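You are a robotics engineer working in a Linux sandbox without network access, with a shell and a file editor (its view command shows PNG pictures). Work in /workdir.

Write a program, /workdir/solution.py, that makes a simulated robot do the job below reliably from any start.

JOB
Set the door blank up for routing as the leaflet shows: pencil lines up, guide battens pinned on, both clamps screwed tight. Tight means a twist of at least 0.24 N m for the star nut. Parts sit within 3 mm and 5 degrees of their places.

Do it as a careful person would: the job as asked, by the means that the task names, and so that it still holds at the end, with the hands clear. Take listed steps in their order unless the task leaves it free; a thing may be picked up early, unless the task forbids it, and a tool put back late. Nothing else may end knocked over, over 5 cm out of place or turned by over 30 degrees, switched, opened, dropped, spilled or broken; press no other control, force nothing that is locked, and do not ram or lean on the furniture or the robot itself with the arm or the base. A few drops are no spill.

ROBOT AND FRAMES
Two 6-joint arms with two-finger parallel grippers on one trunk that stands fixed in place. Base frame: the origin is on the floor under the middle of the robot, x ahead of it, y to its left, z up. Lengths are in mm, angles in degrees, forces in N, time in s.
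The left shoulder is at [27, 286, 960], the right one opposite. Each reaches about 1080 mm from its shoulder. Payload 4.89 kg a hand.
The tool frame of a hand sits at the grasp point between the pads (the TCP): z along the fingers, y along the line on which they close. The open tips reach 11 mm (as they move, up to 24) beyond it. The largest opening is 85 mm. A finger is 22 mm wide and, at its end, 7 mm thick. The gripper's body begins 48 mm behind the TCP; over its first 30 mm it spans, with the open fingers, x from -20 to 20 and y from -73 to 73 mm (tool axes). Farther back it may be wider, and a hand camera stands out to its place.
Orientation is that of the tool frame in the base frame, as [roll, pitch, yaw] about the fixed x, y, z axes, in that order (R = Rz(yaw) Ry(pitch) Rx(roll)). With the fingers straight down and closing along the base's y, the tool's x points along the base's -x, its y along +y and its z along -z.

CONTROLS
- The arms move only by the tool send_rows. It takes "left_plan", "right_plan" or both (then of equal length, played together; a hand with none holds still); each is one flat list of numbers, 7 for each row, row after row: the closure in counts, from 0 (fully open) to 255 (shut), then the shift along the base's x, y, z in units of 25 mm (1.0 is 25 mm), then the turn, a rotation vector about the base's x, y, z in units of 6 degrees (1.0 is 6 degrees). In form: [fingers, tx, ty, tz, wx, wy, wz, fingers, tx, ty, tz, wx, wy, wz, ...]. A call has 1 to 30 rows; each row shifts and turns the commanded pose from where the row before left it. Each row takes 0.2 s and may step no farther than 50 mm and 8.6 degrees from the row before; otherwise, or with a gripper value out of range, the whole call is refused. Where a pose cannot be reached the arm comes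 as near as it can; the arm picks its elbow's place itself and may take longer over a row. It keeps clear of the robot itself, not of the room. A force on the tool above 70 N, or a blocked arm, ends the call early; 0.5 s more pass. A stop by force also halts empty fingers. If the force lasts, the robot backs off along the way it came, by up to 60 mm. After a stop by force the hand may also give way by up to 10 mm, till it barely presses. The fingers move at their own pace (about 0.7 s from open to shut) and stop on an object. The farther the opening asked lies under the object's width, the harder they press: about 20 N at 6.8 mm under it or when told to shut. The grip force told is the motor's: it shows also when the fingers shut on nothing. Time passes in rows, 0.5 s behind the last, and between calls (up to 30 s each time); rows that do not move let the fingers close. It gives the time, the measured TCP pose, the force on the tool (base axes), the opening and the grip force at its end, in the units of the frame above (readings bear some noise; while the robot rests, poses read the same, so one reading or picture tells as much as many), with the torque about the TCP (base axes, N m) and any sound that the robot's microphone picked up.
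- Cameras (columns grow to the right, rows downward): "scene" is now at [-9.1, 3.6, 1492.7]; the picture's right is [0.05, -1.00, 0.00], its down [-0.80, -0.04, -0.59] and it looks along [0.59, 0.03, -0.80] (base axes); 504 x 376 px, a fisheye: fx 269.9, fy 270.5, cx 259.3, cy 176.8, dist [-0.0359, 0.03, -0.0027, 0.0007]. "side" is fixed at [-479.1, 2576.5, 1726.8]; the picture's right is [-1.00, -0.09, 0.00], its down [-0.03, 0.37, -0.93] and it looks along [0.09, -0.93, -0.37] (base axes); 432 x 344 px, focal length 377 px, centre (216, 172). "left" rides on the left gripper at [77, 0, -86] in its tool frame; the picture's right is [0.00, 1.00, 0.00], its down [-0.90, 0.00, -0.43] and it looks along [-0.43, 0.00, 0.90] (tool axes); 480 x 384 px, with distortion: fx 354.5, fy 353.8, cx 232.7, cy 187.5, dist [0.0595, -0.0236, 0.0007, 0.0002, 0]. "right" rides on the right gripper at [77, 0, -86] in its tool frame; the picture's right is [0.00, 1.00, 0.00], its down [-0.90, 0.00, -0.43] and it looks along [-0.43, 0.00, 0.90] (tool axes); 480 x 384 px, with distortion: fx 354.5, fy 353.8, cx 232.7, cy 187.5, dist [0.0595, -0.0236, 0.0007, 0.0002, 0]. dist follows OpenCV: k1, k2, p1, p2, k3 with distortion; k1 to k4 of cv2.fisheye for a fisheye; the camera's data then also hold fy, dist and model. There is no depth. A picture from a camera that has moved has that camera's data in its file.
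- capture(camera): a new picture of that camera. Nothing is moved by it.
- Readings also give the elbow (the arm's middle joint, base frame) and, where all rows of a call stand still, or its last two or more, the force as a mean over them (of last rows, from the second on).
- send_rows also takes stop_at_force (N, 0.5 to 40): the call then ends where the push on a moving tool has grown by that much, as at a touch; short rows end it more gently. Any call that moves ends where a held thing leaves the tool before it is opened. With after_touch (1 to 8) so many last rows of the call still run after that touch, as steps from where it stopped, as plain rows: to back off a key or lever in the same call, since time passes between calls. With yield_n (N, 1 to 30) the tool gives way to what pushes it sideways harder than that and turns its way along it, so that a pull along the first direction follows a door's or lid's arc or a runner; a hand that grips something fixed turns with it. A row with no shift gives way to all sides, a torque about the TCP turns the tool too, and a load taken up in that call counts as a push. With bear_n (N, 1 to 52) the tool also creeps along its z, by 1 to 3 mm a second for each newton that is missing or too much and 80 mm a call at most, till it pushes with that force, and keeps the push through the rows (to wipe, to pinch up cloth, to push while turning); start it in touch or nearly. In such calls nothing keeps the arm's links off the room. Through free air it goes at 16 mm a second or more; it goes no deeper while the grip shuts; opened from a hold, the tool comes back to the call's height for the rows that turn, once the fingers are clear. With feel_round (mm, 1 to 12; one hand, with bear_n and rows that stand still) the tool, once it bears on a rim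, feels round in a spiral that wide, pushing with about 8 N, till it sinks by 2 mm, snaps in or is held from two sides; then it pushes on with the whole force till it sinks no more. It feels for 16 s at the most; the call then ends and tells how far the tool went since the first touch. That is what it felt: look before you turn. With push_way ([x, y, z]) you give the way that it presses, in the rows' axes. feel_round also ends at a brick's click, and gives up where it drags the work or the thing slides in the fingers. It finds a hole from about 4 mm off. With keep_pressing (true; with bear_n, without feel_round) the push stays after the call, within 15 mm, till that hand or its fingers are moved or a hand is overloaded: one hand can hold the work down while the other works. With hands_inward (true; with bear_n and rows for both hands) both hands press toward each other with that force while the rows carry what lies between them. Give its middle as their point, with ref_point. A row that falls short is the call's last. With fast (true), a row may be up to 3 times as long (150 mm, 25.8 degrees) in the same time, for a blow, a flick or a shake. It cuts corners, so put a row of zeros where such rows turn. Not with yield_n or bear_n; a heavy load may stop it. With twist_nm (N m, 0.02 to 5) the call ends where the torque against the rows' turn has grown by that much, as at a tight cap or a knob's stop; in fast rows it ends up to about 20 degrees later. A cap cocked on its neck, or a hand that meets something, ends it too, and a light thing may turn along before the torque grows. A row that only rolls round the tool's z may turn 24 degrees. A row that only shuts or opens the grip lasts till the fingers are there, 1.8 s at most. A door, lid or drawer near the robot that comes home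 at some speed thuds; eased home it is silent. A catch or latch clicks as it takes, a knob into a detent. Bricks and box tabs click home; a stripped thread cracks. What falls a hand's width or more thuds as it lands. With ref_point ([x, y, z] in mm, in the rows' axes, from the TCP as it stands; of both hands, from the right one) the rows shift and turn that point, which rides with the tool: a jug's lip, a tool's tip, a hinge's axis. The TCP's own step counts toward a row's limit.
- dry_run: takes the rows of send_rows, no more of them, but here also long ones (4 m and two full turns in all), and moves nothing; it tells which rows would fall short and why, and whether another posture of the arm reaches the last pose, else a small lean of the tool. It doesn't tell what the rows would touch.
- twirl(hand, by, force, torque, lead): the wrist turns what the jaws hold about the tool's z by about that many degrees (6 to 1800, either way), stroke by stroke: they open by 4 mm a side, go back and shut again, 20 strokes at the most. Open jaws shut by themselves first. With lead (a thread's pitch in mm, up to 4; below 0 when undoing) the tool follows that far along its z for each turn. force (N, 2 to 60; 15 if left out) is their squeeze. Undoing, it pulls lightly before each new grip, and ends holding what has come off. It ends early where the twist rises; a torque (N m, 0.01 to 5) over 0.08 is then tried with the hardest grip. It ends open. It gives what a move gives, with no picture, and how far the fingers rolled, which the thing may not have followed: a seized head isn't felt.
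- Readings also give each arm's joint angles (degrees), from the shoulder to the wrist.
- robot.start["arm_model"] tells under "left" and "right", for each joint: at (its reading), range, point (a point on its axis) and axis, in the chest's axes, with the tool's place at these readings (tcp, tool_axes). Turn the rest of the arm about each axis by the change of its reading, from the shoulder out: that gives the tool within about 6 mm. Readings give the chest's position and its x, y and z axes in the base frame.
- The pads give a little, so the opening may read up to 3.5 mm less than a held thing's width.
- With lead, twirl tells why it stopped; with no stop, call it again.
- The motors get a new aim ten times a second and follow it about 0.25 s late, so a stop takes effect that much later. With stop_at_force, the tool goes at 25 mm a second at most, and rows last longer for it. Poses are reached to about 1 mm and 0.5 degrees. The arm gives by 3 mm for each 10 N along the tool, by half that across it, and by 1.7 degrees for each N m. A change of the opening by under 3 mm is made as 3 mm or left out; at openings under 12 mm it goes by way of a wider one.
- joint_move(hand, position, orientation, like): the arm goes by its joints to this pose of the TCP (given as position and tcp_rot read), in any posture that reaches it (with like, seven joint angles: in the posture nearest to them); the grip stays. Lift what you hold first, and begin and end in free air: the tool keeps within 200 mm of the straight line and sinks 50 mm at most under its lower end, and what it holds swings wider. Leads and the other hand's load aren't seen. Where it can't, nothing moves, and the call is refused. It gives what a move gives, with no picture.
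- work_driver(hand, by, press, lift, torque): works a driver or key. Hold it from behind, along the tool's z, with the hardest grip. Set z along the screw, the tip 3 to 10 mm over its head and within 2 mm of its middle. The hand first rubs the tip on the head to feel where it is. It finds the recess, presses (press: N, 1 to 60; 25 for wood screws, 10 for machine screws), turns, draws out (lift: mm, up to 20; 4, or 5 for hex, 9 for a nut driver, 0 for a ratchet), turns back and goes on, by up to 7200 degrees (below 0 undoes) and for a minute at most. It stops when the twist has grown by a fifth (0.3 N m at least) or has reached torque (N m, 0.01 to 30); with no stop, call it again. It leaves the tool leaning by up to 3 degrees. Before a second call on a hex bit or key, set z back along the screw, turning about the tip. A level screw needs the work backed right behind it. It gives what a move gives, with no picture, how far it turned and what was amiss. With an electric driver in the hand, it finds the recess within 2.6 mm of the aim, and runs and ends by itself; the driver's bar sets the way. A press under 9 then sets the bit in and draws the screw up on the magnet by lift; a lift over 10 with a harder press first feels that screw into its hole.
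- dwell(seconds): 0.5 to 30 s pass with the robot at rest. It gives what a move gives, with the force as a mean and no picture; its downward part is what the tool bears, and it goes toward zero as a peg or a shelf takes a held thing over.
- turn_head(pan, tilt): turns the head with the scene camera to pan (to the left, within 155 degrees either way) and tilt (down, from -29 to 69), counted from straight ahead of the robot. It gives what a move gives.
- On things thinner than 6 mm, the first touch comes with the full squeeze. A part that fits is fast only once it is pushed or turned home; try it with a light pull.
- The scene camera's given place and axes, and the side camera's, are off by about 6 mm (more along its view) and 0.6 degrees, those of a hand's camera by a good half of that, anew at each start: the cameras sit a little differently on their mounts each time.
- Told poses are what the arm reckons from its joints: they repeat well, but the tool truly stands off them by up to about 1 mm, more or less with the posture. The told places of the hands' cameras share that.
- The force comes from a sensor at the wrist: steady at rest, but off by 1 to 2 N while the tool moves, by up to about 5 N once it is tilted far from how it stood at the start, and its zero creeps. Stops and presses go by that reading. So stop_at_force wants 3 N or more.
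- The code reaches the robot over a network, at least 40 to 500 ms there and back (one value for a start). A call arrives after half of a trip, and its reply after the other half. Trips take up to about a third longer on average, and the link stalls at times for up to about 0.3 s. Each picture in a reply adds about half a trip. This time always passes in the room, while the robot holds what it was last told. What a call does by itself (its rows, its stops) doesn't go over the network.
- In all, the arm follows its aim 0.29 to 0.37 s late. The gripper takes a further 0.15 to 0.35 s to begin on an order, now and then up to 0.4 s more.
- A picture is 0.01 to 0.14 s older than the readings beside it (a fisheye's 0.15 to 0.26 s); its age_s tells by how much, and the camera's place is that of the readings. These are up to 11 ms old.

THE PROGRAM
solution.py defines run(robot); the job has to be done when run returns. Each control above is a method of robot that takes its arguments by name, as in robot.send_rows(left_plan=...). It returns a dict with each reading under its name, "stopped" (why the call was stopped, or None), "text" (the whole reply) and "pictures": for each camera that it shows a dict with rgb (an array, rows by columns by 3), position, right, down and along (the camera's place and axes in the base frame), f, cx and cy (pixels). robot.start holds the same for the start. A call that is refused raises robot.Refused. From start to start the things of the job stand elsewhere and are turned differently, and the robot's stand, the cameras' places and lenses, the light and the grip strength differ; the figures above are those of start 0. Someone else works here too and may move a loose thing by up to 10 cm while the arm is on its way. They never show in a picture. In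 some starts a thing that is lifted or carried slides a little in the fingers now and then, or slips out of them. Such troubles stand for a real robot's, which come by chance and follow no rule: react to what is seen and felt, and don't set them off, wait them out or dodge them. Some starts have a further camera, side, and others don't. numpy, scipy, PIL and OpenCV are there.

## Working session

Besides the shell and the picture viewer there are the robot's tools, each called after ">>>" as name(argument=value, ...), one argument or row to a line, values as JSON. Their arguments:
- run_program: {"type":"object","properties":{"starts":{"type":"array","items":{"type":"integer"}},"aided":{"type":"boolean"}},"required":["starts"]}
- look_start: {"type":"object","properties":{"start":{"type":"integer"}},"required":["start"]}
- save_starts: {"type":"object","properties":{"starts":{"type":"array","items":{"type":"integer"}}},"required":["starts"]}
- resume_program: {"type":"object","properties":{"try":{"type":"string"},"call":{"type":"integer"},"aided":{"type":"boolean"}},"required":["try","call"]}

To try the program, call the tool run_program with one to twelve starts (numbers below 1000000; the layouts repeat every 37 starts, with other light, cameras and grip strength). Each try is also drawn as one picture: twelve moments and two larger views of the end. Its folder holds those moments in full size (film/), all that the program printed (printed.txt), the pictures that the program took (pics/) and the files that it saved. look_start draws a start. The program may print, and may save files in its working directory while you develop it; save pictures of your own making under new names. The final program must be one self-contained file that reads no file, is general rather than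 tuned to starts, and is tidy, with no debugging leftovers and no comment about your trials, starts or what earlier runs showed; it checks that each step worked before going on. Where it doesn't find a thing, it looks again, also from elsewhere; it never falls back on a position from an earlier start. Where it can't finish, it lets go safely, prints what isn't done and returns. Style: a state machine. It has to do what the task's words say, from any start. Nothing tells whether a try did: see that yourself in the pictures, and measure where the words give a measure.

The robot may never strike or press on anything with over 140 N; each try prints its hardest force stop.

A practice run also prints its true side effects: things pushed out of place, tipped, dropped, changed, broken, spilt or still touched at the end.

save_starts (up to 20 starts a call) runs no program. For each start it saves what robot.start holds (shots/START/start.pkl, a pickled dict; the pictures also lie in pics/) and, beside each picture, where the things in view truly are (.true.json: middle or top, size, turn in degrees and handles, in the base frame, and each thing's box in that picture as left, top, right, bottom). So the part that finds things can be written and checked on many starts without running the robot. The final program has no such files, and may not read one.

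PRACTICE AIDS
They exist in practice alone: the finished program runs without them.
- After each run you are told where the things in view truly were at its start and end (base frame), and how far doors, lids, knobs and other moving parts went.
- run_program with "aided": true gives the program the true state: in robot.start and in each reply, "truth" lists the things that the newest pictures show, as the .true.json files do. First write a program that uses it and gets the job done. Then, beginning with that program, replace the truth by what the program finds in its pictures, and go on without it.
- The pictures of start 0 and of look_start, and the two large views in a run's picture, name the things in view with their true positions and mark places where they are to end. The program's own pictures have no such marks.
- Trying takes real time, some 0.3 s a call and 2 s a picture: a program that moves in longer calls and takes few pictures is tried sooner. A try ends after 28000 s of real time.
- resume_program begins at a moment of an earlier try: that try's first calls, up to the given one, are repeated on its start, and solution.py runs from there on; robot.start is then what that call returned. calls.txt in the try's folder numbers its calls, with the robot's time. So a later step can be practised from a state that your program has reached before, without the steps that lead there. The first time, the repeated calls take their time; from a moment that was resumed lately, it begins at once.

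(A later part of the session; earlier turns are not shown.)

>>> run_program(
  starts=[1,2,4,7,8,9,10,15],
  aided=true,
)

```text
start 1: the program ran to its end; ended at 38 s after 16 calls; force stops 0; side effects: none; picture: runs/018_start1/film.png
truly, at the start (base frame, mm): door blank middle [892.0, 293.0, 768.0], turned 1.0 degrees; guide pin middle [615.0, 257.0, 747.0], turned -142.0 degrees; guide pin middle [751.0, 475.0, 747.0], turned -150.0 degrees; guide pin middle [704.0, 258.0, 747.0], turned 154.0 degrees; guide pin middle [634.0, 431.0, 747.0], turned -124.0 degrees; backing strip middle [678.0, 87.0, 749.0], turned -95.0 degrees; long guide batten middle [845.0, -265.0, 748.0], turned -3.0 degrees; short guide batten middle [974.0, -399.0, 748.0], turned -88.0 degrees; clamp bar middle [755.0, -572.0, 746.0], turned 66.0 degrees; backing strip middle [665.0, -197.0, 749.0], turned -88.0 degrees; long guide batten middle [922.0, -338.0, 748.0], turned 6.0 degrees; short guide batten middle [976.0, -451.0, 748.0], turned -96.0 degrees; clamp bar middle [970.0, -530.0, 746.0], turned -103.0 degrees; star nut middle [713.0, -373.0, 750.0], turned 104.0 degrees; star nut middle [724.0, -491.0, 750.0], turned 114.0 degrees; guide pin block middle [670.0, 315.0, 751.0], turned -90.0 degrees
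truly, at the end (base frame, mm): door blank middle [892.0, 293.0, 768.0], turned 1.0 degrees; backing strip middle [678.0, 87.0, 749.0], turned -95.0 degrees; long guide batten middle [845.0, -265.0, 748.0], turned -3.0 degrees; short guide batten middle [974.0, -399.0, 748.0], turned -88.0 degrees; clamp bar middle [755.0, -572.0, 746.0], turned 66.0 degrees; backing strip middle [665.0, -197.0, 749.0], turned -88.0 degrees; long guide batten middle [922.0, -338.0, 748.0], turned 6.0 degrees; short guide batten middle [976.0, -451.0, 748.0], turned -96.0 degrees; clamp bar middle [970.0, -530.0, 746.0], turned -103.0 degrees; star nut middle [713.0, -373.0, 750.0], turned 104.0 degrees; star nut middle [724.0, -491.0, 750.0], turned 114.0 degrees; guide pin block middle [670.0, 315.0, 751.0], turned -90.0 degrees
ution.py", line 1972, in run
    try: _run(Counted(robot))
         ~~~~^^^^^^^^^^^^^^^^
  File "solution.py", line 1915, in run
    job.run(job.find_wall)
    ~~~~~~~^^^^^^^^^^^^^^^
  File "solution.py", line 1961, in _dev_run
    if RESUME[0] is None: return _jrun(self,state)
                                 ~~~~~^^^^^^^^^^^^
  File "solution.py", line 1446, in run
    state = state()
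  File "solution.py", line 1535, in survey
    self.arm.mount, jigs[hand], support = calibrate(own, bench.jig)
                                          ~~~~~~~~~^^^^^^^^^^^^^^^^
  File "solution.py", line 981, in calibrate
    x, matched = settle_edges(on_jig + on_pads, shifts, x, spread, widths)
                 ~~~~~~~~~~~~^^^^^^^^^^^^^^^^^^^^^^^^^^^^^^^^^^^^^^^^^^^^^
  File "solution.py", line 443, in settle_edges
    base = np.concatenate(shifts(x))
ValueError: need at least one array to concatenate

seated 0 calls 16 real 57 [] caught 0

start 2: the program ran to its end; ended at 1092 s after 488 calls; force stops 0; side effects: none; picture: runs/018_start2/film.png
truly, at the start (base frame, mm): door blank middle [915.0, 314.0, 768.0], turned -2.0 degrees; guide pin middle [607.0, 250.0, 747.0], turned 105.0 degrees; guide pin middle [766.0, 175.0, 747.0], turned 83.0 degrees; guide pin middle [752.0, 445.0, 747.0], turned 64.0 degrees; guide pin middle [741.0, 331.0, 747.0], turned 148.0 degrees; backing strip middle [686.0, 97.0, 749.0], turned -88.0 degrees; long guide batten middle [852.0, -269.0, 748.0], turned -9.0 degrees; short guide batten middle [959.0, -414.0, 748.0], turned -78.0 degrees; clamp bar middle [645.0, -505.0, 746.0], turned 54.0 degrees; backing strip middle [662.0, -195.0, 749.0], turned -83.0 degrees; long guide batten middle [847.0, -330.0, 748.0], turned 0.0 degrees; short guide batten middle [927.0, -553.0, 748.0], turned 127.0 degrees; clamp bar middle [773.0, -405.0, 746.0], turned -93.0 degrees; star nut middle [710.0, -390.0, 750.0], turned -20.0 degrees; star nut middle [797.0, -480.0, 750.0], turned -178.0 degrees; guide pin block middle [670.0, 315.0, 751.0], turned -90.0 degrees
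truly, at the end (base frame, mm): door blank middle [840.0, -40.0, 779.0], turned -90.0 degrees; guide pin middle [914.0, -149.0, 795.0], turned 31.0 degrees; guide pin middle [767.0, -148.0, 795.0], turned 82.0 degrees; guide pin middle [913.0, 68.0, 795.0], turned -27.0 degrees; guide pin middle [785.0, -104.0, 792.0], turned -171.0 degrees; backing strip middle [896.0, -41.0, 764.0], turned 90.0 degrees; long guide batten middle [767.0, -40.0, 793.0], turned 90.0 degrees; short guide batten middle [840.0, 68.0, 793.0], turned -90.0 degrees; clamp bar middle [645.0, -505.0, 746.0], turned 54.0 degrees; backing strip middle [783.0, -40.0, 764.0], turned -90.0 degrees; long guide batten middle [913.0, -40.0, 793.0], turned 90.0 degrees; short guide batten middle [840.0, -149.0, 801.0], turned -90.0 degrees; clamp bar middle [773.0, -405.0, 746.0], turned -93.0 degrees; star nut middle [710.0, -390.0, 750.0], turned -20.0 degrees; star nut middle [797.0, -480.0, 750.0], turned -178.0 degrees; guide pin block middle [670.0, 315.0, 751.0], turned -90.0 degrees
truly, parts that move: green box right inner wall turns from 90 (shut) to 0 (open) degrees: 0 at the start, 0 to 0 on the way, 0 at the end
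Gave up: no grip was found for a guide pin
Not done: 1 x guide pin
Not done: 2 x clamp bar
Not done: 2 x star nut
seated 10 calls 488 real 1377 ['the right arm was stopped on its way: None;', 'the right arm was stopped on its way: None;', 'the right arm was stopped on its way: None;', 'the left arm was stopped on its way: None;', 'the left arm was stopped on its way: None;', 'the left arm was stopped on its way: None;', 'no grip was found for a guide pin;', 'the guide pin has moved;'] caught 0

start 4: the program ran to its end; ended at 455 s after 227 calls; force stops 0; side effects: none; picture: runs/018_start4/film.png
truly, at the start (base frame, mm): door blank middle [966.0, 344.0, 768.0], turned 3.0 degrees; guide pin middle [805.0, 250.0, 747.0], turned -66.0 degrees; guide pin middle [655.0, 409.0, 747.0], turned 20.0 degrees; guide pin middle [690.0, 241.0, 747.0], turned -145.0 degrees; backing strip middle [649.0, 143.0, 749.0], turned -89.0 degrees; long guide batten middle [862.0, -247.0, 748.0], turned 2.0 degrees; short guide batten middle [907.0, -346.0, 748.0], turned -91.0 degrees; clamp bar middle [782.0, -460.0, 746.0], turned -23.0 degrees; backing strip middle [666.0, -148.0, 749.0], turned -89.0 degrees; long guide batten middle [773.0, -298.0, 748.0], turned 1.0 degrees; short guide batten middle [951.0, -404.0, 748.0], turned -82.0 degrees; clamp bar middle [977.0, -492.0, 746.0], turned 115.0 degrees; star nut middle [699.0, -369.0, 750.0], turned 60.0 degrees; star nut middle [669.0, -496.0, 750.0], turned -23.0 degrees; guide pin block middle [767.0, 338.0, 751.0], turned -67.0 degrees
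truly, at the end (base frame, mm): door blank middle [840.0, 9.0, 779.0], turned -90.0 degrees; guide pin middle [805.0, 250.0, 747.0], turned -66.0 degrees; guide pin middle [655.0, 409.0, 747.0], turned 20.0 degrees; guide pin middle [690.0, 241.0, 747.0], turned -145.0 degrees; backing strip middle [897.0, 9.0, 764.0], turned -90.0 degrees; long guide batten middle [829.0, -123.0, 790.0], turned 30.0 degrees; short guide batten middle [907.0, -346.0, 748.0], turned -91.0 degrees; clamp bar middle [782.0, -460.0, 746.0], turned -23.0 degrees; backing strip middle [783.0, 9.0, 764.0], turned -90.0 degrees; long guide batten middle [914.0, 9.0, 793.0], turned 90.0 degrees; short guide batten middle [951.0, -404.0, 748.0], turned -82.0 degrees; clamp bar middle [977.0, -492.0, 746.0], turned 115.0 degrees; star nut middle [699.0, -369.0, 750.0], turned 60.0 degrees; star nut middle [669.0, -496.0, 750.0], turned -23.0 degrees
Gave up: a long batten was not found
Not done: 1 x long batten
Not done: 2 x short batten
Not done: 4 x guide pin
Not done: 2 x clamp bar
Not done: 2 x star nut
seated 4 calls 227 real 607 ['the left arm was stopped on its way: None;', 'the right arm was stopped on its way: None;', 'the right arm was stopped on its way: None;', 'the long batten was not found again;', 'a long batten was not found;', 'a long batten was not found;'] caught 0

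start 7: the program ran to its end; ended at 784 s after 409 calls; force stops 0; side effects: none; picture: runs/018_start7/film.png
truly, at the start (base frame, mm): door blank middle [850.0, 301.0, 768.0], turned 13.0 degrees; guide pin middle [733.0, 164.0, 747.0], turned 134.0 degrees; guide pin middle [603.0, 270.0, 747.0], turned 159.0 degrees; guide pin middle [685.0, 445.0, 747.0], turned -73.0 degrees; guide pin middle [857.0, 209.0, 747.0], turned 55.0 degrees; backing strip middle [656.0, 102.0, 749.0], turned -86.0 degrees; long guide batten middle [880.0, -278.0, 748.0], turned -178.0 degrees; short guide batten middle [973.0, -403.0, 748.0], turned -88.0 degrees; clamp bar middle [654.0, -394.0, 746.0], turned -1.0 degrees; backing strip middle [642.0, -170.0, 749.0], turned -91.0 degrees; long guide batten middle [833.0, -326.0, 748.0], turned -1.0 degrees; short guide batten middle [957.0, -534.0, 748.0], turned -12.0 degrees; clamp bar middle [748.0, -408.0, 746.0], turned -70.0 degrees; star nut middle [619.0, -476.0, 750.0], turned 19.0 degrees; star nut middle [781.0, -571.0, 750.0], turned 9.0 degrees; guide pin block middle [670.0, 315.0, 751.0], turned -90.0 degrees
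truly, at the end (base frame, mm): door blank middle [840.0, -40.0, 779.0], turned 90.0 degrees; backing strip middle [897.0, -41.0, 764.0], turned -90.0 degrees; long guide batten middle [666.0, -41.0, 748.0], turned -90.0 degrees; short guide batten middle [973.0, -403.0, 748.0], turned -88.0 degrees; clamp bar middle [654.0, -394.0, 746.0], turned -1.0 degrees; backing strip middle [783.0, -40.0, 764.0], turned -90.0 degrees; long guide batten middle [913.0, -40.0, 793.0], turned 90.0 degrees; short guide batten middle [957.0, -534.0, 748.0], turned -12.0 degrees; clamp bar middle [748.0, -408.0, 746.0], turned -70.0 degrees; star nut middle [619.0, -476.0, 750.0], turned 19.0 degrees; guide pin block middle [670.0, 315.0, 751.0], turned -90.0 degrees
truly, parts that move: green box right inner wall turns from 90 (shut) to 0 (open) degrees: 0 at the start, 0 to 0 on the way, 0 at the end
Gave up: the long batten would not go into its seat
Not done: 2 x long batten
Not done: 2 x short batten
Not done: 4 x guide pin
Not done: 2 x clamp bar
Not done: 2 x star nut
seated 3 calls 409 real 1283 ['the left arm was stopped on its way: None;', 'the right arm was stopped on its way: None;', 'the long batten has slid too far in the fingers;', 'the long batten has slid too far in the fingers;', 'the long batten has slid too far in the fingers;', 'the long batten was not found again;', 'the long batten would not go into its seat;', 'the long batten would not go into its seat;'] caught 10

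start 8: the program ran to its end; ended at 1508 s after 665 calls; force stops 0; side effects: none; picture: runs/018_start8/film.png
truly, at the start (base frame, mm): door blank middle [909.0, 295.0, 768.0], turned 6.0 degrees; guide pin middle [752.0, 420.0, 747.0], turned 0.0 degrees; guide pin middle [740.0, 357.0, 747.0], turned -158.0 degrees; guide pin middle [726.0, 155.0, 747.0], turned 4.0 degrees; guide pin middle [643.0, 472.0, 747.0], turned -98.0 degrees; backing strip middle [659.0, 88.0, 749.0], turned -92.0 degrees; long guide batten middle [867.0, -271.0, 748.0], turned 7.0 degrees; short guide batten middle [1038.0, -467.0, 748.0], turned -145.0 degrees; clamp bar middle [724.0, -386.0, 746.0], turned 4.0 degrees; backing strip middle [674.0, -169.0, 749.0], turned -87.0 degrees; long guide batten middle [840.0, -334.0, 748.0], turned 0.0 degrees; short guide batten middle [941.0, -484.0, 748.0], turned 0.0 degrees; clamp bar middle [792.0, -463.0, 746.0], turned 87.0 degrees; star nut middle [730.0, -444.0, 750.0], turned 123.0 degrees; star nut middle [736.0, -589.0, 750.0], turned -50.0 degrees; guide pin block middle [670.0, 315.0, 751.0], turned -90.0 degrees
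truly, at the end (base frame, mm): door blank middle [841.0, -41.0, 779.0], turned 90.0 degrees; guide pin middle [767.0, 67.0, 795.0], turned 134.0 degrees; guide pin middle [913.0, -149.0, 795.0], turned 57.0 degrees; guide pin middle [767.0, -149.0, 795.0], turned 122.0 degrees; guide pin middle [914.0, 67.0, 795.0], turned -100.0 degrees; backing strip middle [896.0, -40.0, 764.0], turned -90.0 degrees; long guide batten middle [767.0, -40.0, 793.0], turned 90.0 degrees; short guide batten middle [840.0, 68.0, 793.0], turned -90.0 degrees; clamp bar middle [840.0, -187.0, 807.0], turned -90.0 degrees; backing strip middle [783.0, -41.0, 764.0], turned -90.0 degrees; long guide batten middle [913.0, -40.0, 793.0], turned 90.0 degrees; short guide batten middle [840.0, -148.0, 793.0], turned -90.0 degrees; clamp bar middle [840.0, 106.0, 807.0], turned 89.0 degrees; star nut middle [840.0, 106.0, 823.0], turned 130.0 degrees; star nut middle [840.0, -186.0, 823.0], turned 87.0 degrees; guide pin block middle [670.0, 315.0, 751.0], turned -90.0 degrees
truly, parts that move: green box right inner wall turns from 90 (shut) to 0 (open) degrees: 0 at the start, 0 to 0 on the way, 0 at the end; green box right front ear turns from 90 (shut) to 0 (open) degrees: -0 at the start, -0 to -0 on the way, -0 at the end
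seated 15 calls 665 real 1886 ['the left arm was stopped on its way: None;', 'the short batten has moved;', 'the right arm was stopped on its way: None;', 'the short batten has moved;', 'the short batten has moved;', 'the right arm was stopped on its way: None;', 'the left arm was stopped on its way: None;', 'the left arm was stopped on its way: None;'] caught 0

start 9: the program ran to its end; ended at 1698 s after 715 calls; force stops 0; side effects: none; picture: runs/018_start9/film.png
truly, at the start (base frame, mm): door blank middle [850.0, 275.0, 768.0], turned 0.0 degrees; guide pin middle [685.0, 419.0, 747.0], turned 76.0 degrees; guide pin middle [918.0, 420.0, 747.0], turned -159.0 degrees; guide pin middle [839.0, 390.0, 747.0], turned -124.0 degrees; guide pin middle [618.0, 291.0, 747.0], turned -173.0 degrees; backing strip middle [651.0, 98.0, 749.0], turned 77.0 degrees; long guide batten middle [957.0, -145.0, 748.0], turned 90.0 degrees; short guide batten middle [859.0, -374.0, 748.0], turned -84.0 degrees; clamp bar middle [838.0, -550.0, 746.0], turned -39.0 degrees; backing strip middle [649.0, -211.0, 749.0], turned -91.0 degrees; long guide batten middle [826.0, -323.0, 748.0], turned 2.0 degrees; short guide batten middle [871.0, -443.0, 748.0], turned -98.0 degrees; clamp bar middle [713.0, -444.0, 746.0], turned 108.0 degrees; star nut middle [644.0, -425.0, 750.0], turned -33.0 degrees; star nut middle [643.0, -513.0, 750.0], turned -15.0 degrees; guide pin block middle [670.0, 315.0, 751.0], turned -90.0 degrees
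truly, at the end (base frame, mm): door blank middle [840.0, -40.0, 779.0], turned 90.0 degrees; guide pin middle [913.0, 68.0, 795.0], turned 66.0 degrees; guide pin middle [767.0, 68.0, 795.0], turned 74.0 degrees; guide pin middle [914.0, -148.0, 795.0], turned 66.0 degrees; guide pin middle [767.0, -148.0, 795.0], turned 51.0 degrees; backing strip middle [896.0, -40.0, 764.0], turned 90.0 degrees; long guide batten middle [767.0, -40.0, 793.0], turned 90.0 degrees; short guide batten middle [840.0, -148.0, 793.0], turned -90.0 degrees; clamp bar middle [840.0, -187.0, 807.0], turned 90.0 degrees; backing strip middle [783.0, -40.0, 764.0], turned -90.0 degrees; long guide batten middle [913.0, -40.0, 793.0], turned 90.0 degrees; short guide batten middle [840.0, 68.0, 793.0], turned -90.0 degrees; clamp bar middle [840.0, 105.0, 807.0], turned -90.0 degrees; star nut middle [840.0, 106.0, 823.0], turned -46.0 degrees; star nut middle [840.0, -186.0, 823.0], turned -37.0 degrees; guide pin block middle [670.0, 315.0, 751.0], turned -90.0 degrees
seated 15 calls 715 real 2151 ['the backing strip has moved;', 'the right arm was stopped on its way: None;', 'the left arm was stopped on its way: None;', 'the left arm was stopped on its way: None;', 'the right arm was stopped on its way: None;', 'the right arm was stopped on its way: None;', 'the right arm was stopped on its way: None;', 'the left arm was stopped on its way: None;'] caught 0

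start 10: the program ran to its end; ended at 1778 s after 768 calls; force stops 0; side effects: none; picture: runs/018_start10/film.png
truly, at the start (base frame, mm): door blank middle [850.0, 275.0, 768.0], turned 0.0 degrees; guide pin middle [824.0, 408.0, 747.0], turned -170.0 degrees; guide pin middle [956.0, 162.0, 747.0], turned 154.0 degrees; guide pin middle [598.0, 89.0, 747.0], turned 57.0 degrees; guide pin middle [658.0, 425.0, 747.0], turned -115.0 degrees; backing strip middle [670.0, 95.0, 749.0], turned -90.0 degrees; long guide batten middle [837.0, -277.0, 748.0], turned -4.0 degrees; short guide batten middle [696.0, -488.0, 748.0], turned -177.0 degrees; clamp bar middle [898.0, -539.0, 746.0], turned 99.0 degrees; backing strip middle [652.0, -179.0, 749.0], turned -94.0 degrees; long guide batten middle [799.0, -336.0, 748.0], turned 0.0 degrees; short guide batten middle [977.0, -416.0, 748.0], turned -63.0 degrees; clamp bar middle [749.0, -424.0, 746.0], turned -101.0 degrees; star nut middle [633.0, -489.0, 750.0], turned -59.0 degrees; star nut middle [815.0, -467.0, 750.0], turned 155.0 degrees; guide pin block middle [670.0, 315.0, 751.0], turned -90.0 degrees
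truly, at the end (base frame, mm): door blank middle [840.0, -40.0, 779.0], turned 90.0 degrees; guide pin middle [913.0, 68.0, 795.0], turned 144.0 degrees; guide pin middle [767.0, -149.0, 793.0], turned -170.0 degrees; guide pin middle [913.0, -148.0, 793.0], turned 74.0 degrees; guide pin middle [767.0, 68.0, 795.0], turned -149.0 degrees; backing strip middle [783.0, -40.0, 764.0], turned -90.0 degrees; long guide batten middle [767.0, -40.0, 793.0], turned 90.0 degrees; short guide batten middle [761.0, -301.0, 752.0], turned -145.0 degrees; clamp bar middle [839.0, -186.0, 805.0], turned 87.0 degrees; backing strip middle [896.0, -40.0, 764.0], turned -90.0 degrees; long guide batten middle [913.0, -40.0, 793.0], turned 90.0 degrees; short guide batten middle [840.0, 68.0, 793.0], turned -90.0 degrees; clamp bar middle [840.0, 107.0, 807.0], turned -90.0 degrees; star nut middle [840.0, 106.0, 823.0], turned -119.0 degrees; star nut middle [840.0, -186.0, 822.0], turned 159.0 degrees; guide pin block middle [670.0, 315.0, 751.0], turned -90.0 degrees
truly, parts that move: green box right inner wall turns from 90 (shut) to 0 (open) degrees: 0 at the start, 0 to 0 on the way, 0 at the end
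Gave up: no grip was found for a star nut
Not done: 1 x star nut
seated 14 calls 768 real 2185 ['the left arm was stopped on its way: None;', 'the right arm was stopped on its way: None;', 'the right arm was stopped on its way: None;', 'the left arm was stopped on its way: None;', 'the left arm was stopped on its way: None;', 'the left arm was stopped on its way: None;', 'the left arm was stopped on its way: stopped in row ', 'the right arm was stopped on its way: None;'] caught 0

start 15: the program ran to its end; ended at 402 s after 201 calls; force stops 0; side effects: rout long0 on the floor; picture: runs/018_start15/film.png
truly, at the start (base frame, mm): door blank middle [865.0, 266.0, 768.0], turned -9.0 degrees; guide pin middle [727.0, 57.0, 747.0], turned -173.0 degrees; guide pin middle [701.0, 237.0, 747.0], turned 26.0 degrees; guide pin middle [655.0, 438.0, 747.0], turned 49.0 degrees; backing strip middle [670.0, 95.0, 749.0], turned -90.0 degrees; long guide batten middle [935.0, -265.0, 748.0], turned 1.0 degrees; short guide batten middle [908.0, -395.0, 748.0], turned -82.0 degrees; clamp bar middle [659.0, -414.0, 746.0], turned 40.0 degrees; backing strip middle [663.0, -210.0, 749.0], turned -83.0 degrees; long guide batten middle [913.0, -325.0, 748.0], turned 6.0 degrees; short guide batten middle [1018.0, -470.0, 748.0], turned -93.0 degrees; clamp bar middle [701.0, -518.0, 746.0], turned -130.0 degrees; star nut middle [737.0, -417.0, 750.0], turned -151.0 degrees; guide pin block middle [670.0, 315.0, 751.0], turned -90.0 degrees
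truly, at the end (base frame, mm): door blank middle [840.0, -40.0, 779.0], turned -90.0 degrees; guide pin middle [727.0, 57.0, 747.0], turned -173.0 degrees; guide pin middle [701.0, 237.0, 747.0], turned 26.0 degrees; guide pin middle [655.0, 438.0, 747.0], turned 49.0 degrees; guide pin middle [772.0, 439.0, 747.0], turned 109.0 degrees; backing strip middle [783.0, -41.0, 764.0], turned -90.0 degrees; long guide batten middle [318.0, 150.0, 8.0], turned 177.0 degrees; short guide batten middle [908.0, -395.0, 748.0], turned -82.0 degrees; clamp bar middle [659.0, -414.0, 746.0], turned 40.0 degrees; backing strip middle [896.0, -40.0, 764.0], turned -90.0 degrees; long guide batten middle [914.0, -41.0, 793.0], turned 90.0 degrees; short guide batten middle [1018.0, -470.0, 748.0], turned -93.0 degrees; clamp bar middle [701.0, -518.0, 746.0], turned -130.0 degrees; star nut middle [737.0, -417.0, 750.0], turned -151.0 degrees; star nut middle [928.0, -526.0, 750.0], turned 146.0 degrees; guide pin block middle [670.0, 315.0, 751.0], turned -90.0 degrees
truly, parts that move: green box right inner wall turns from 90 (shut) to 0 (open) degrees: 0 at the start, 0 to 0 on the way, 0 at the end
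Gave up: a long batten was not found
Not done: 1 x long batten
Not done: 2 x short batten
Not done: 4 x guide pin
Not done: 2 x clamp bar
Not done: 2 x star nut
seated 4 calls 201 real 552 ['the long batten has moved;', 'the right arm was stopped on its way: None;', 'the long batten was not found again;', 'a long batten was not found;', 'a long batten was not found;'] caught 0
```

```bash
cd /workdir && ls && wc -l src/*.py && cat runs/018_start1/log.txt | head -80
```

```text
__pycache__
build.sh
cal0.pkl
cam.py
crop.py
dev.py
e1.py
exp1.py
exp2.py
exp3.py
exp4.py
explib.py
jigs.pkl
lg.py
mkresume.py
mont.py
ov.py
pics
runs
shots
show.py
solution.py
src
src_bak_014
start0
sub.py
t1.py
t10.py
t11.py
t12.py
t13.py
t14.py
t15.py
t16.py
t17.py
t18.py
t19.py
t2.py
t20.py
t21.py
t22.py
t23.py
t24.py
t25.py
t26.py
t27.py
t28.py
t29.py
t3.py
t30.py
t31.py
t4.py
t5.py
t6.py
t7.py
t8.py
t9.py
tr.py
v
   178 src/a_core.py
    50 src/b_arm.py
   249 src/c_view.py
   155 src/d_parts.py
   149 src/e_bench.py
   382 src/f_find.py
   236 src/g_plan.py
   516 src/h_job.py
    64 src/x_exp.py
     1 src/y_resume.py
    21 src/z_drop.py
     2 src/z_survey.py
    15 src/z_try.py
  2018 total
[find_wall] no way (285.6, -548.6, 1073.4; yaw 180.00, lean 180.00) (814.7, -478.6, 1112.3; yaw -130.00, lean 160.00); no way (285.6, -548.6, 1073.4; yaw 180.00, lean 180.00) (767.2, -443.4, 1108.1; yaw 180.00, lean 164.43); no way (285.6, -548.6, 1073.4; yaw 180.00, lean 180.00) (780.0, -465.9, 1112.3; yaw -90.00, lean 160.00); no way (285.6, -548.6, 1073.4; yaw 180.00, lean 180.00) (794.1, -428.9, 1104.8; yaw -155.00, lean 156.80); no way (285.6, -548.6, 1073.4; yaw 180.00, lean 180.00) (736.0, -456.0, 1108.1; yaw -155.00, lean 164.43); no way (285.6, -548.6, 1073.4; yaw 180.00, lean 180.00) (800.7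, -445.2, 1108.1; yaw 155.00, lean 164.43); [survey] no way (285.6, -548.6, 1073.4; yaw 180.00, lean 180.00) (747.3, -417.9, 1032.4; yaw -155.00, lean 160.00); no way (285.6, -548.6, 1073.4; yaw 180.00, lean 180.00) (700.6, -440.0, 1037.0; yaw 180.00, lean 170.00); no way (285.6, -548.6, 1073.4; yaw 180.00, lean 180.00) (733.5, -400.0, 1032.4; yaw -130.00, lean 160.00); no way (285.6, -548.6, 1073.4; yaw 180.00, lean 180.00) (750.0, -379.2, 1026.4; yaw 180.00, lean 156.80); no way (285.6, -548.6, 1073.4; yaw 180.00, lean 180.00) (700.6, -439.7, 1037.0; yaw -155.00, lean 170.00); no way (285.6, -548.6, 1073.4; yaw 180.00, lean 180.00) (699.5, -379.2, 1030.7; yaw 180.00, lean 164.43); no way (285.6, -548.6, 1073.4; yaw 180.00, lean 180.00) (883.8, -418.5, 1032.6; yaw 155.00, lean 180.00); no way (285.6, -548.6, 1073.4; yaw 180.00, lean 180.00) (879.0, -379.2, 1026.2; yaw 180.00, lean 168.00); no way (285.6, -548.6, 1073.4; yaw 180.00, lean 180.00) (883.1, -401.3, 1030.7; yaw -130.00, lean 164.43); no way (285.6, -548.6, 1073.4; yaw 180.00, lean 180.00) (897.2, -401.0, 1032.6; yaw 130.00, lean 180.00); no way (285.6, -548.6, 1073.4; yaw 180.00, lean 180.00) (858.1, -406.4, 1026.2; yaw -155.00, lean 168.00); no way (285.6, -548.6, 1073.4; yaw 180.00, lean 180.00) (869.2, -390.0, 1026.4; yaw -90.00, lean 156.80); no way (285.6, -548.6, 1073.4; yaw 180.00, lean 180.00) (879.0, -210.8, 1026.2; yaw 180.00, lean 168.00); no way (285.6, -548.6, 1073.4; yaw 180.00, lean 180.00) (883.1, -188.7, 1030.7; yaw 130.00, lean 164.43); no way (285.6, -548.6, 1073.4; yaw 180.00, lean 180.00) (858.1, -116.4, 1026.2; yaw -155.00, lean 168.00); no way (285.6, -548.6, 1073.4; yaw 180.00, lean 180.00) (858.1, -183.6, 1026.2; yaw 155.00, lean 168.00); no way (285.6, -548.6, 1073.4; yaw 180.00, lean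 180.00) (869.2, -100.0, 1026.4; yaw -90.00, lean 156.80); no way (285.6, -548.6, 1073.4; yaw 180.00, lean 180.00) (869.2, -200.0, 1026.4; yaw 90.00, lean 156.80); no way (285.6, -548.6, 1073.4; yaw 180.00, lean 180.00) (752.2, -150.0, 1032.4; yaw 180.00, lean 160.00); no way (285.6, -548.6, 1073.4; yaw 180.00, lean 180.00) (747.3, -127.9, 1032.4; yaw -155.00, lean 160.00); no way (285.6, -548.6, 1073.4; yaw 180.00, lean 180.00) (747.3, -172.1, 1032.4; yaw 155.00, lean 160.00); no way (285.6, -548.6, 1073.4; yaw 180.00, lean 180.00) (700.6, -150.0, 1037.0; yaw 180.00, lean 170.00); no way (285.6, -548.6, 1073.4; yaw 180.00, lean 180.00) (733.5, -110.0, 1032.4; yaw -130.00, lean 160.00); no way (285.6, -548.6, 1073.4; yaw 180.00, lean 180.00) (733.5, -190.0, 1032.4; yaw 130.00, lean 160.00); no way (285.6, -548.6, 1073.4; yaw 180.00, lean 180.00) (500.0, -300.0, 1120.0; yaw 180.00, lean 180.00); #0; #1; #2; #3; no way (285.6, -548.6, 1073.4; yaw 180.00, lean 180.00) (500.0, -300.0, 1120.0; yaw 180.00, lean 180.00); #4; #5; #6; left [1.5 3.32 -1.55] (840.6, -40.1, 755.4; yaw 0.08, lean 0.00) 0.88; no way (285.6, -548.6, 1073.4; yaw 180.00, lean 180.00) (838.5, -143.0, 960.1; yaw 110.00, lean 160.00); no way (285.6, -548.6, 1073.4; yaw 180.00, lean 180.00) (846.4, -139.3, 960.1; yaw 120.00, lean 160.00); no way (285.6, -548.6, 1073.4; yaw 180.00, lean 180.00) (830.1, -145.3, 960.1; yaw 100.00, lean 160.00); no way (285.6, -548.6, 1073.4; yaw 180.00, lean 180.00) (826.8, -110.9, 965.9; yaw 110.00, lean 170.00); no way (285.6, -548.6, 1073.4; yaw 180.00, lean 180.00) (829.3, -109.7, 965.9; yaw 120.00, lean 170.00); no way (285.6, -548.6, 1073.4; yaw 180.00, lean 180.00) (824.2, -111.6, 965.9; yaw 100.00, lean 170.00); no way (285.6, -548.6, 1073.4; yaw 180.00, lean 180.00) (836.4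, -137.3, 961.6; yaw 180.00, lean 164.43); no way (285.6, -548.6, 1073.4; yaw 180.00, lean 180.00) (843.3, -134.1, 961.6; yaw -170.00, lean 164.43); no way (285.6, -548.6, 1073.4; yaw 180.00, lean 180.00) (829.0, -139.3, 961.6; yaw 170.00, lean 164.43); no way (285.6, -548.6, 1073.4; yaw 180.00, lean 180.00) (802.5, -96.2, 965.6; yaw 180.00, lean 180.00); no way (285.6, -548.6, 1073.4; yaw 180.00, lean 180.00) (802.8, -99.5, 965.6; yaw -170.00, lean 180.00); no way (285.6, -548.6, 1073.4; yaw 180.00, lean 180.00) (802.8, -92.9, 965.6; yaw 170.00, lean 180.00); no way (285.6, -548.6, 1073.4; yaw 180.00, lean 180.00) (825.5, -81.0, 965.9; yaw -105.00, lean 170.00); no way (285.6, -548.6, 1073.4; yaw 180.00, lean 180.00) (822.8, -80.6, 965.9; yaw -95.00, lean 170.00); no way (285.6, -548.6, 1073.4; yaw 180.00, lean 180.00) (828.1, -82.0, 965.9; yaw -115.00, lean 170.00); no way (285.6, -548.6, 1073.4; yaw 180.00, lean 180.00) (794.3, -38.8, 956.1; yaw -105.00, lean 156.80); no way (285.6, -548.6, 1073.4; yaw 180.00, lean 180.00) (784.7, -44.4, 956.1; yaw -95.00, lean 156.80); no way (285.6, -548.6, 1073.4; yaw 180.00, lean 180.00) (804.6, -35.0, 956.1; yaw -115.00, lean 156.80);
```

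```bash
cd /workdir && cat src/a_core.py src/b_arm.py
```

```text
import copy
import itertools
from collections import Counter, defaultdict
from functools import cached_property, lru_cache

import cv2
import numpy as np
from scipy.spatial.transform import Rotation

# ---------------------------------------------------------------- geometry

HANDS = ("left", "right")
UP = np.array([0.0, 0.0, 1.0])


def turn(axis, degrees):
    """Rotation matrix about the x, y or z axis."""
    c, s = np.cos(np.radians(degrees)), np.sin(np.radians(degrees))
    i, j = {"x": (1, 2), "y": (2, 0), "z": (0, 1)}[axis]
    m = np.eye(3)
    m[i, i], m[i, j], m[j, i], m[j, j] = c, -s, s, c
    return m


def from_rotvec(degrees):
    return cv2.Rodrigues(np.radians(np.asarray(degrees, float)))[0]


def to_rotvec(matrix):
    return Rotation.from_matrix(matrix).as_rotvec(degrees=True)


def wrap(degrees, period=360.0):
    return (degrees + period / 2) % period - period / 2


def norm(v):
    return np.linalg.norm(v, axis=-1)


def unit(v):
    return v / norm(v)[..., None]


def cross(a, b):
    return np.array([a[1] * b[2] - a[2] * b[1], a[2] * b[0] - a[0] * b[2], a[0] * b[1] - a[1] * b[0]])


class Pose:
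    """A rigid transform: position p (mm) and rotation R."""

    def __init__(self, p=(0, 0, 0), R=None):
        self.p = np.array(p, float)
        self.R = np.eye(3) if R is None else np.array(R, float)

    def __mul__(self, other):
        return Pose(self.p + self.R @ other.p, self.R @ other.R)

    def __call__(self, points):
        return np.asarray(points, float) @ self.R.T + self.p

    def inv(self):
        return Pose(-self.R.T @ self.p, self.R.T)

    def local(self, points):
        return (np.asarray(points, float) - self.p) @ self.R

    def moved(self, shift):
        return Pose(self.p + shift, self.R)

    def raised(self, height):
        return self.moved(UP * height)

    def at_height(self, z):
        return self.raised(z - self.p[2])

    def nudged(self, change):
        """Shifted (mm) and turned (degrees) in its own axes."""
        return self * Pose(change[:3], from_rotvec(change[3:6]))

    @property
    def yaw(self):
        return float(np.degrees(np.arctan2(self.R[1, 0], self.R[0, 0])))

    @property
    def lean(self):
        return float(np.degrees(np.arccos(np.clip(self.R[2, 2], -1, 1))))

    def __repr__(self):
        return "(%.1f, %.1f, %.1f; yaw %.2f, lean %.2f)" % (*self.p, self.yaw, self.lean)


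def flat(x, y, z, yaw=0.0):
    return Pose((x, y, z), turn("z", yaw))


def box_skin(xs, ys, zs, spacing):
    """Points on the faces of a box."""
    axes = [np.linspace(a, b, max(2, int(np.ceil(abs(b - a) / spacing)) + 1)) for a, b in (xs, ys, zs)]
    points = np.stack(np.meshgrid(*axes, indexing="ij"), -1).reshape(-1, 3)
    return points[((points == points[0]) | (points == points[-1])).any(1)]


# ---------------------------------------------------------------- the robot's build

DOWN = np.diag([-1.0, 1.0, -1.0])
MOUNT = Pose((77, 0, -86.4), turn("y", -25.5) @ turn("z", 90))
SHOULDERS = {"left": np.array([60.0, 420.0, 960.0]), "right": np.array([60.0, -420.0, 960.0])}
ROLL_LIMIT = 170.0
LINK_RADIUS = 70.0


def hand_pose(point, yaw=0.0, tilt=0.0, skew=0.0):
    """Fingers down, turned by yaw, leaning away from the camera by tilt and along the closing line by skew."""
    return Pose(point, turn("z", yaw) @ turn("y", -tilt) @ turn("x", skew) @ DOWN)


def stance(tool):
    """Yaw, tilt and skew of a tool pose."""
    return Rotation.from_matrix(tool.R @ DOWN).as_euler("ZYX", degrees=True) * [1, -1, 1]


def tip_reach(opening):
    """How far the fingertips stand beyond the TCP at an opening."""
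    return np.sqrt(57.5 ** 2 - (opening / 2 - 5.7) ** 2) - 32.8


def posture(hand, tool):
    """Inverse kinematics: reach to spare (mm), wrist roll (degrees) and the places of the wrist's joints."""
    side = 1.0 if hand == "left" else -1.0
    base, z = SHOULDERS[hand], tool.R[:, 2]
    wrist = tool.p - 242.0 * z
    w = wrist - base
    heading = np.arctan2(w[1], w[0]) + side * np.arcsin(min(1.0, 134.0 / np.hypot(w[0], w[1])))
    inward = side * np.array([np.sin(heading), -np.cos(heading), 0.0])
    link = side * unit(cross(inward, z))
    knuckle = wrist - 100.0 * link
    fore = knuckle - 127.0 * inward
    roll = np.degrees(np.arctan2(link @ tool.R[:, 1], -link @ tool.R[:, 0]))
    return 817.0 - norm(fore - base), -roll, np.array([fore, knuckle, wrist])


@lru_cache(maxsize=None)
def hand_skin(opening):
    """Points on the fingers and on the rest of the hand, in the tool's frame."""
    tip, y = tip_reach(opening), opening / 2
    finger = np.vstack([box_skin((-11, 11), (y, y + 7.5), (tip - 7, tip), 2.5),
                        box_skin((-11, 11), (y, y + 13.5), (tip - 38, tip - 6), 4.0)])
    links = np.vstack([box_skin((-15, 15), (y, y + 28), (tip - 50, tip - 39), 9.0),
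                       box_skin((-17, 17), (y, min(y + 40, 75)), (tip - 70, tip - 50), 12.0),
                       box_skin((-19, 19), (0, 75), (-92, tip - 70), 14.0)])
    body = np.vstack([box_skin((-20, 20), (-25, 25), (-70, -48), 14.0), box_skin((-36, 36), (-36, 36), (-200, -100), 18.0),
                      box_skin((62, 100), (-13, 13), (-114, -82), 13.0), box_skin((-57, -35), (-16, 16), (-120, -80), 14.0)])
    return np.vstack([finger, finger * [1, -1, 1]]), np.vstack([links, links * [1, -1, 1], body])


ANY_OPENING = np.vstack([part for opening in (0, 28, 56, 85) for part in hand_skin(opening)])


def finger_pieces(opening):
    """Convex pieces that enclose the finger on the tool's +y side."""
    tip, y = tip_reach(opening), opening / 2
    profile = ((0, 11, 0, 7.5), (5, 11, 0, 8), (7, 11, 0, 13.5), (35, 11, 0, 14), (42, 15, 0, 30), (56, 19, -0.4 * y, 38),
               (80, 20, -0.7 * y, 52))
    rims = [[(x, y + side, tip - up) for x in (-half, half) for side in (inner, outer)]
            for up, half, inner, outer in profile]
    return [np.array(a + b) for a, b in zip(rims, rims[1:])]


def sweep(hand, start, goal, step, turn_step=7.5):
    """Poses on the straight way from start to goal, easing in and out, turning the way that the wrist allows."""
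    a, b = stance(start), stance(goal)
    change = b - a
    roll_change = posture(hand, goal)[1] - posture(hand, start)[1]
    change[0] = wrap(change[0] - roll_change) + roll_change
    rows = max(norm(goal.p - start.p) / step, np.abs(change).sum() / turn_step)
    weights = np.r_[0.5, np.ones(int(np.ceil(rows - 1))), 0.5] if rows > 0.5 else np.ones(1)
    return [hand_pose(start.p + t * (goal.p - start.p), *(a + t * change)) for t in np.cumsum(weights) / weights.sum()]


class Arm:
    """One arm with its latest readings; turns waypoints into rows."""

    def __init__(self, robot, hand):
        self.robot, self.hand = robot, hand
        self.reply = robot.start
        self.asked = self.opening
        self.mount = MOUNT

    @property
    def pose(self):
        angles = self.reply[self.hand + "_tcp_rot"]
        return Pose(self.reply[self.hand + "_position"], Rotation.from_euler("xyz", angles, degrees=True).as_matrix())

    @property
    def opening(self):
        return self.reply[self.hand + "_gripper_width"]

    @property
    def force(self):
        return np.array(self.reply[self.hand + "_contact_force"], float)

    def send(self, poses, **options):
        """Play one row for each pose; tells whether all of them ran."""
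        counts = float(np.clip((85.0 - self.asked) * 3.0, 0, 255))
        last = self.pose
        for first in range(0, len(poses), 30):
            plan = []
            for pose in poses[first:first + 30]:
                plan += [counts, *(pose.p - last.p) / 25.0, *to_rotvec(pose.R @ last.R.T) / 6.0]
                last = pose
            self.reply = self.robot.send_rows(**{self.hand + "_plan": [float(v) for v in plan]}, **options)
            if self.reply["stopped"]:
                return False
        return True

    def go(self, *waypoints, step=40.0, **options):
        poses = []
        for start, goal in zip((self.pose,) + waypoints, waypoints):
            poses += sweep(self.hand, start, goal, step)
        return self.send(poses + poses[-1:], **options)

    def grip(self, opening):
        self.asked = opening
        self.send([self.pose] * 2)

    def look(self):
        return View(self.robot.capture(camera=self.hand)["pictures"][self.hand], self)
```

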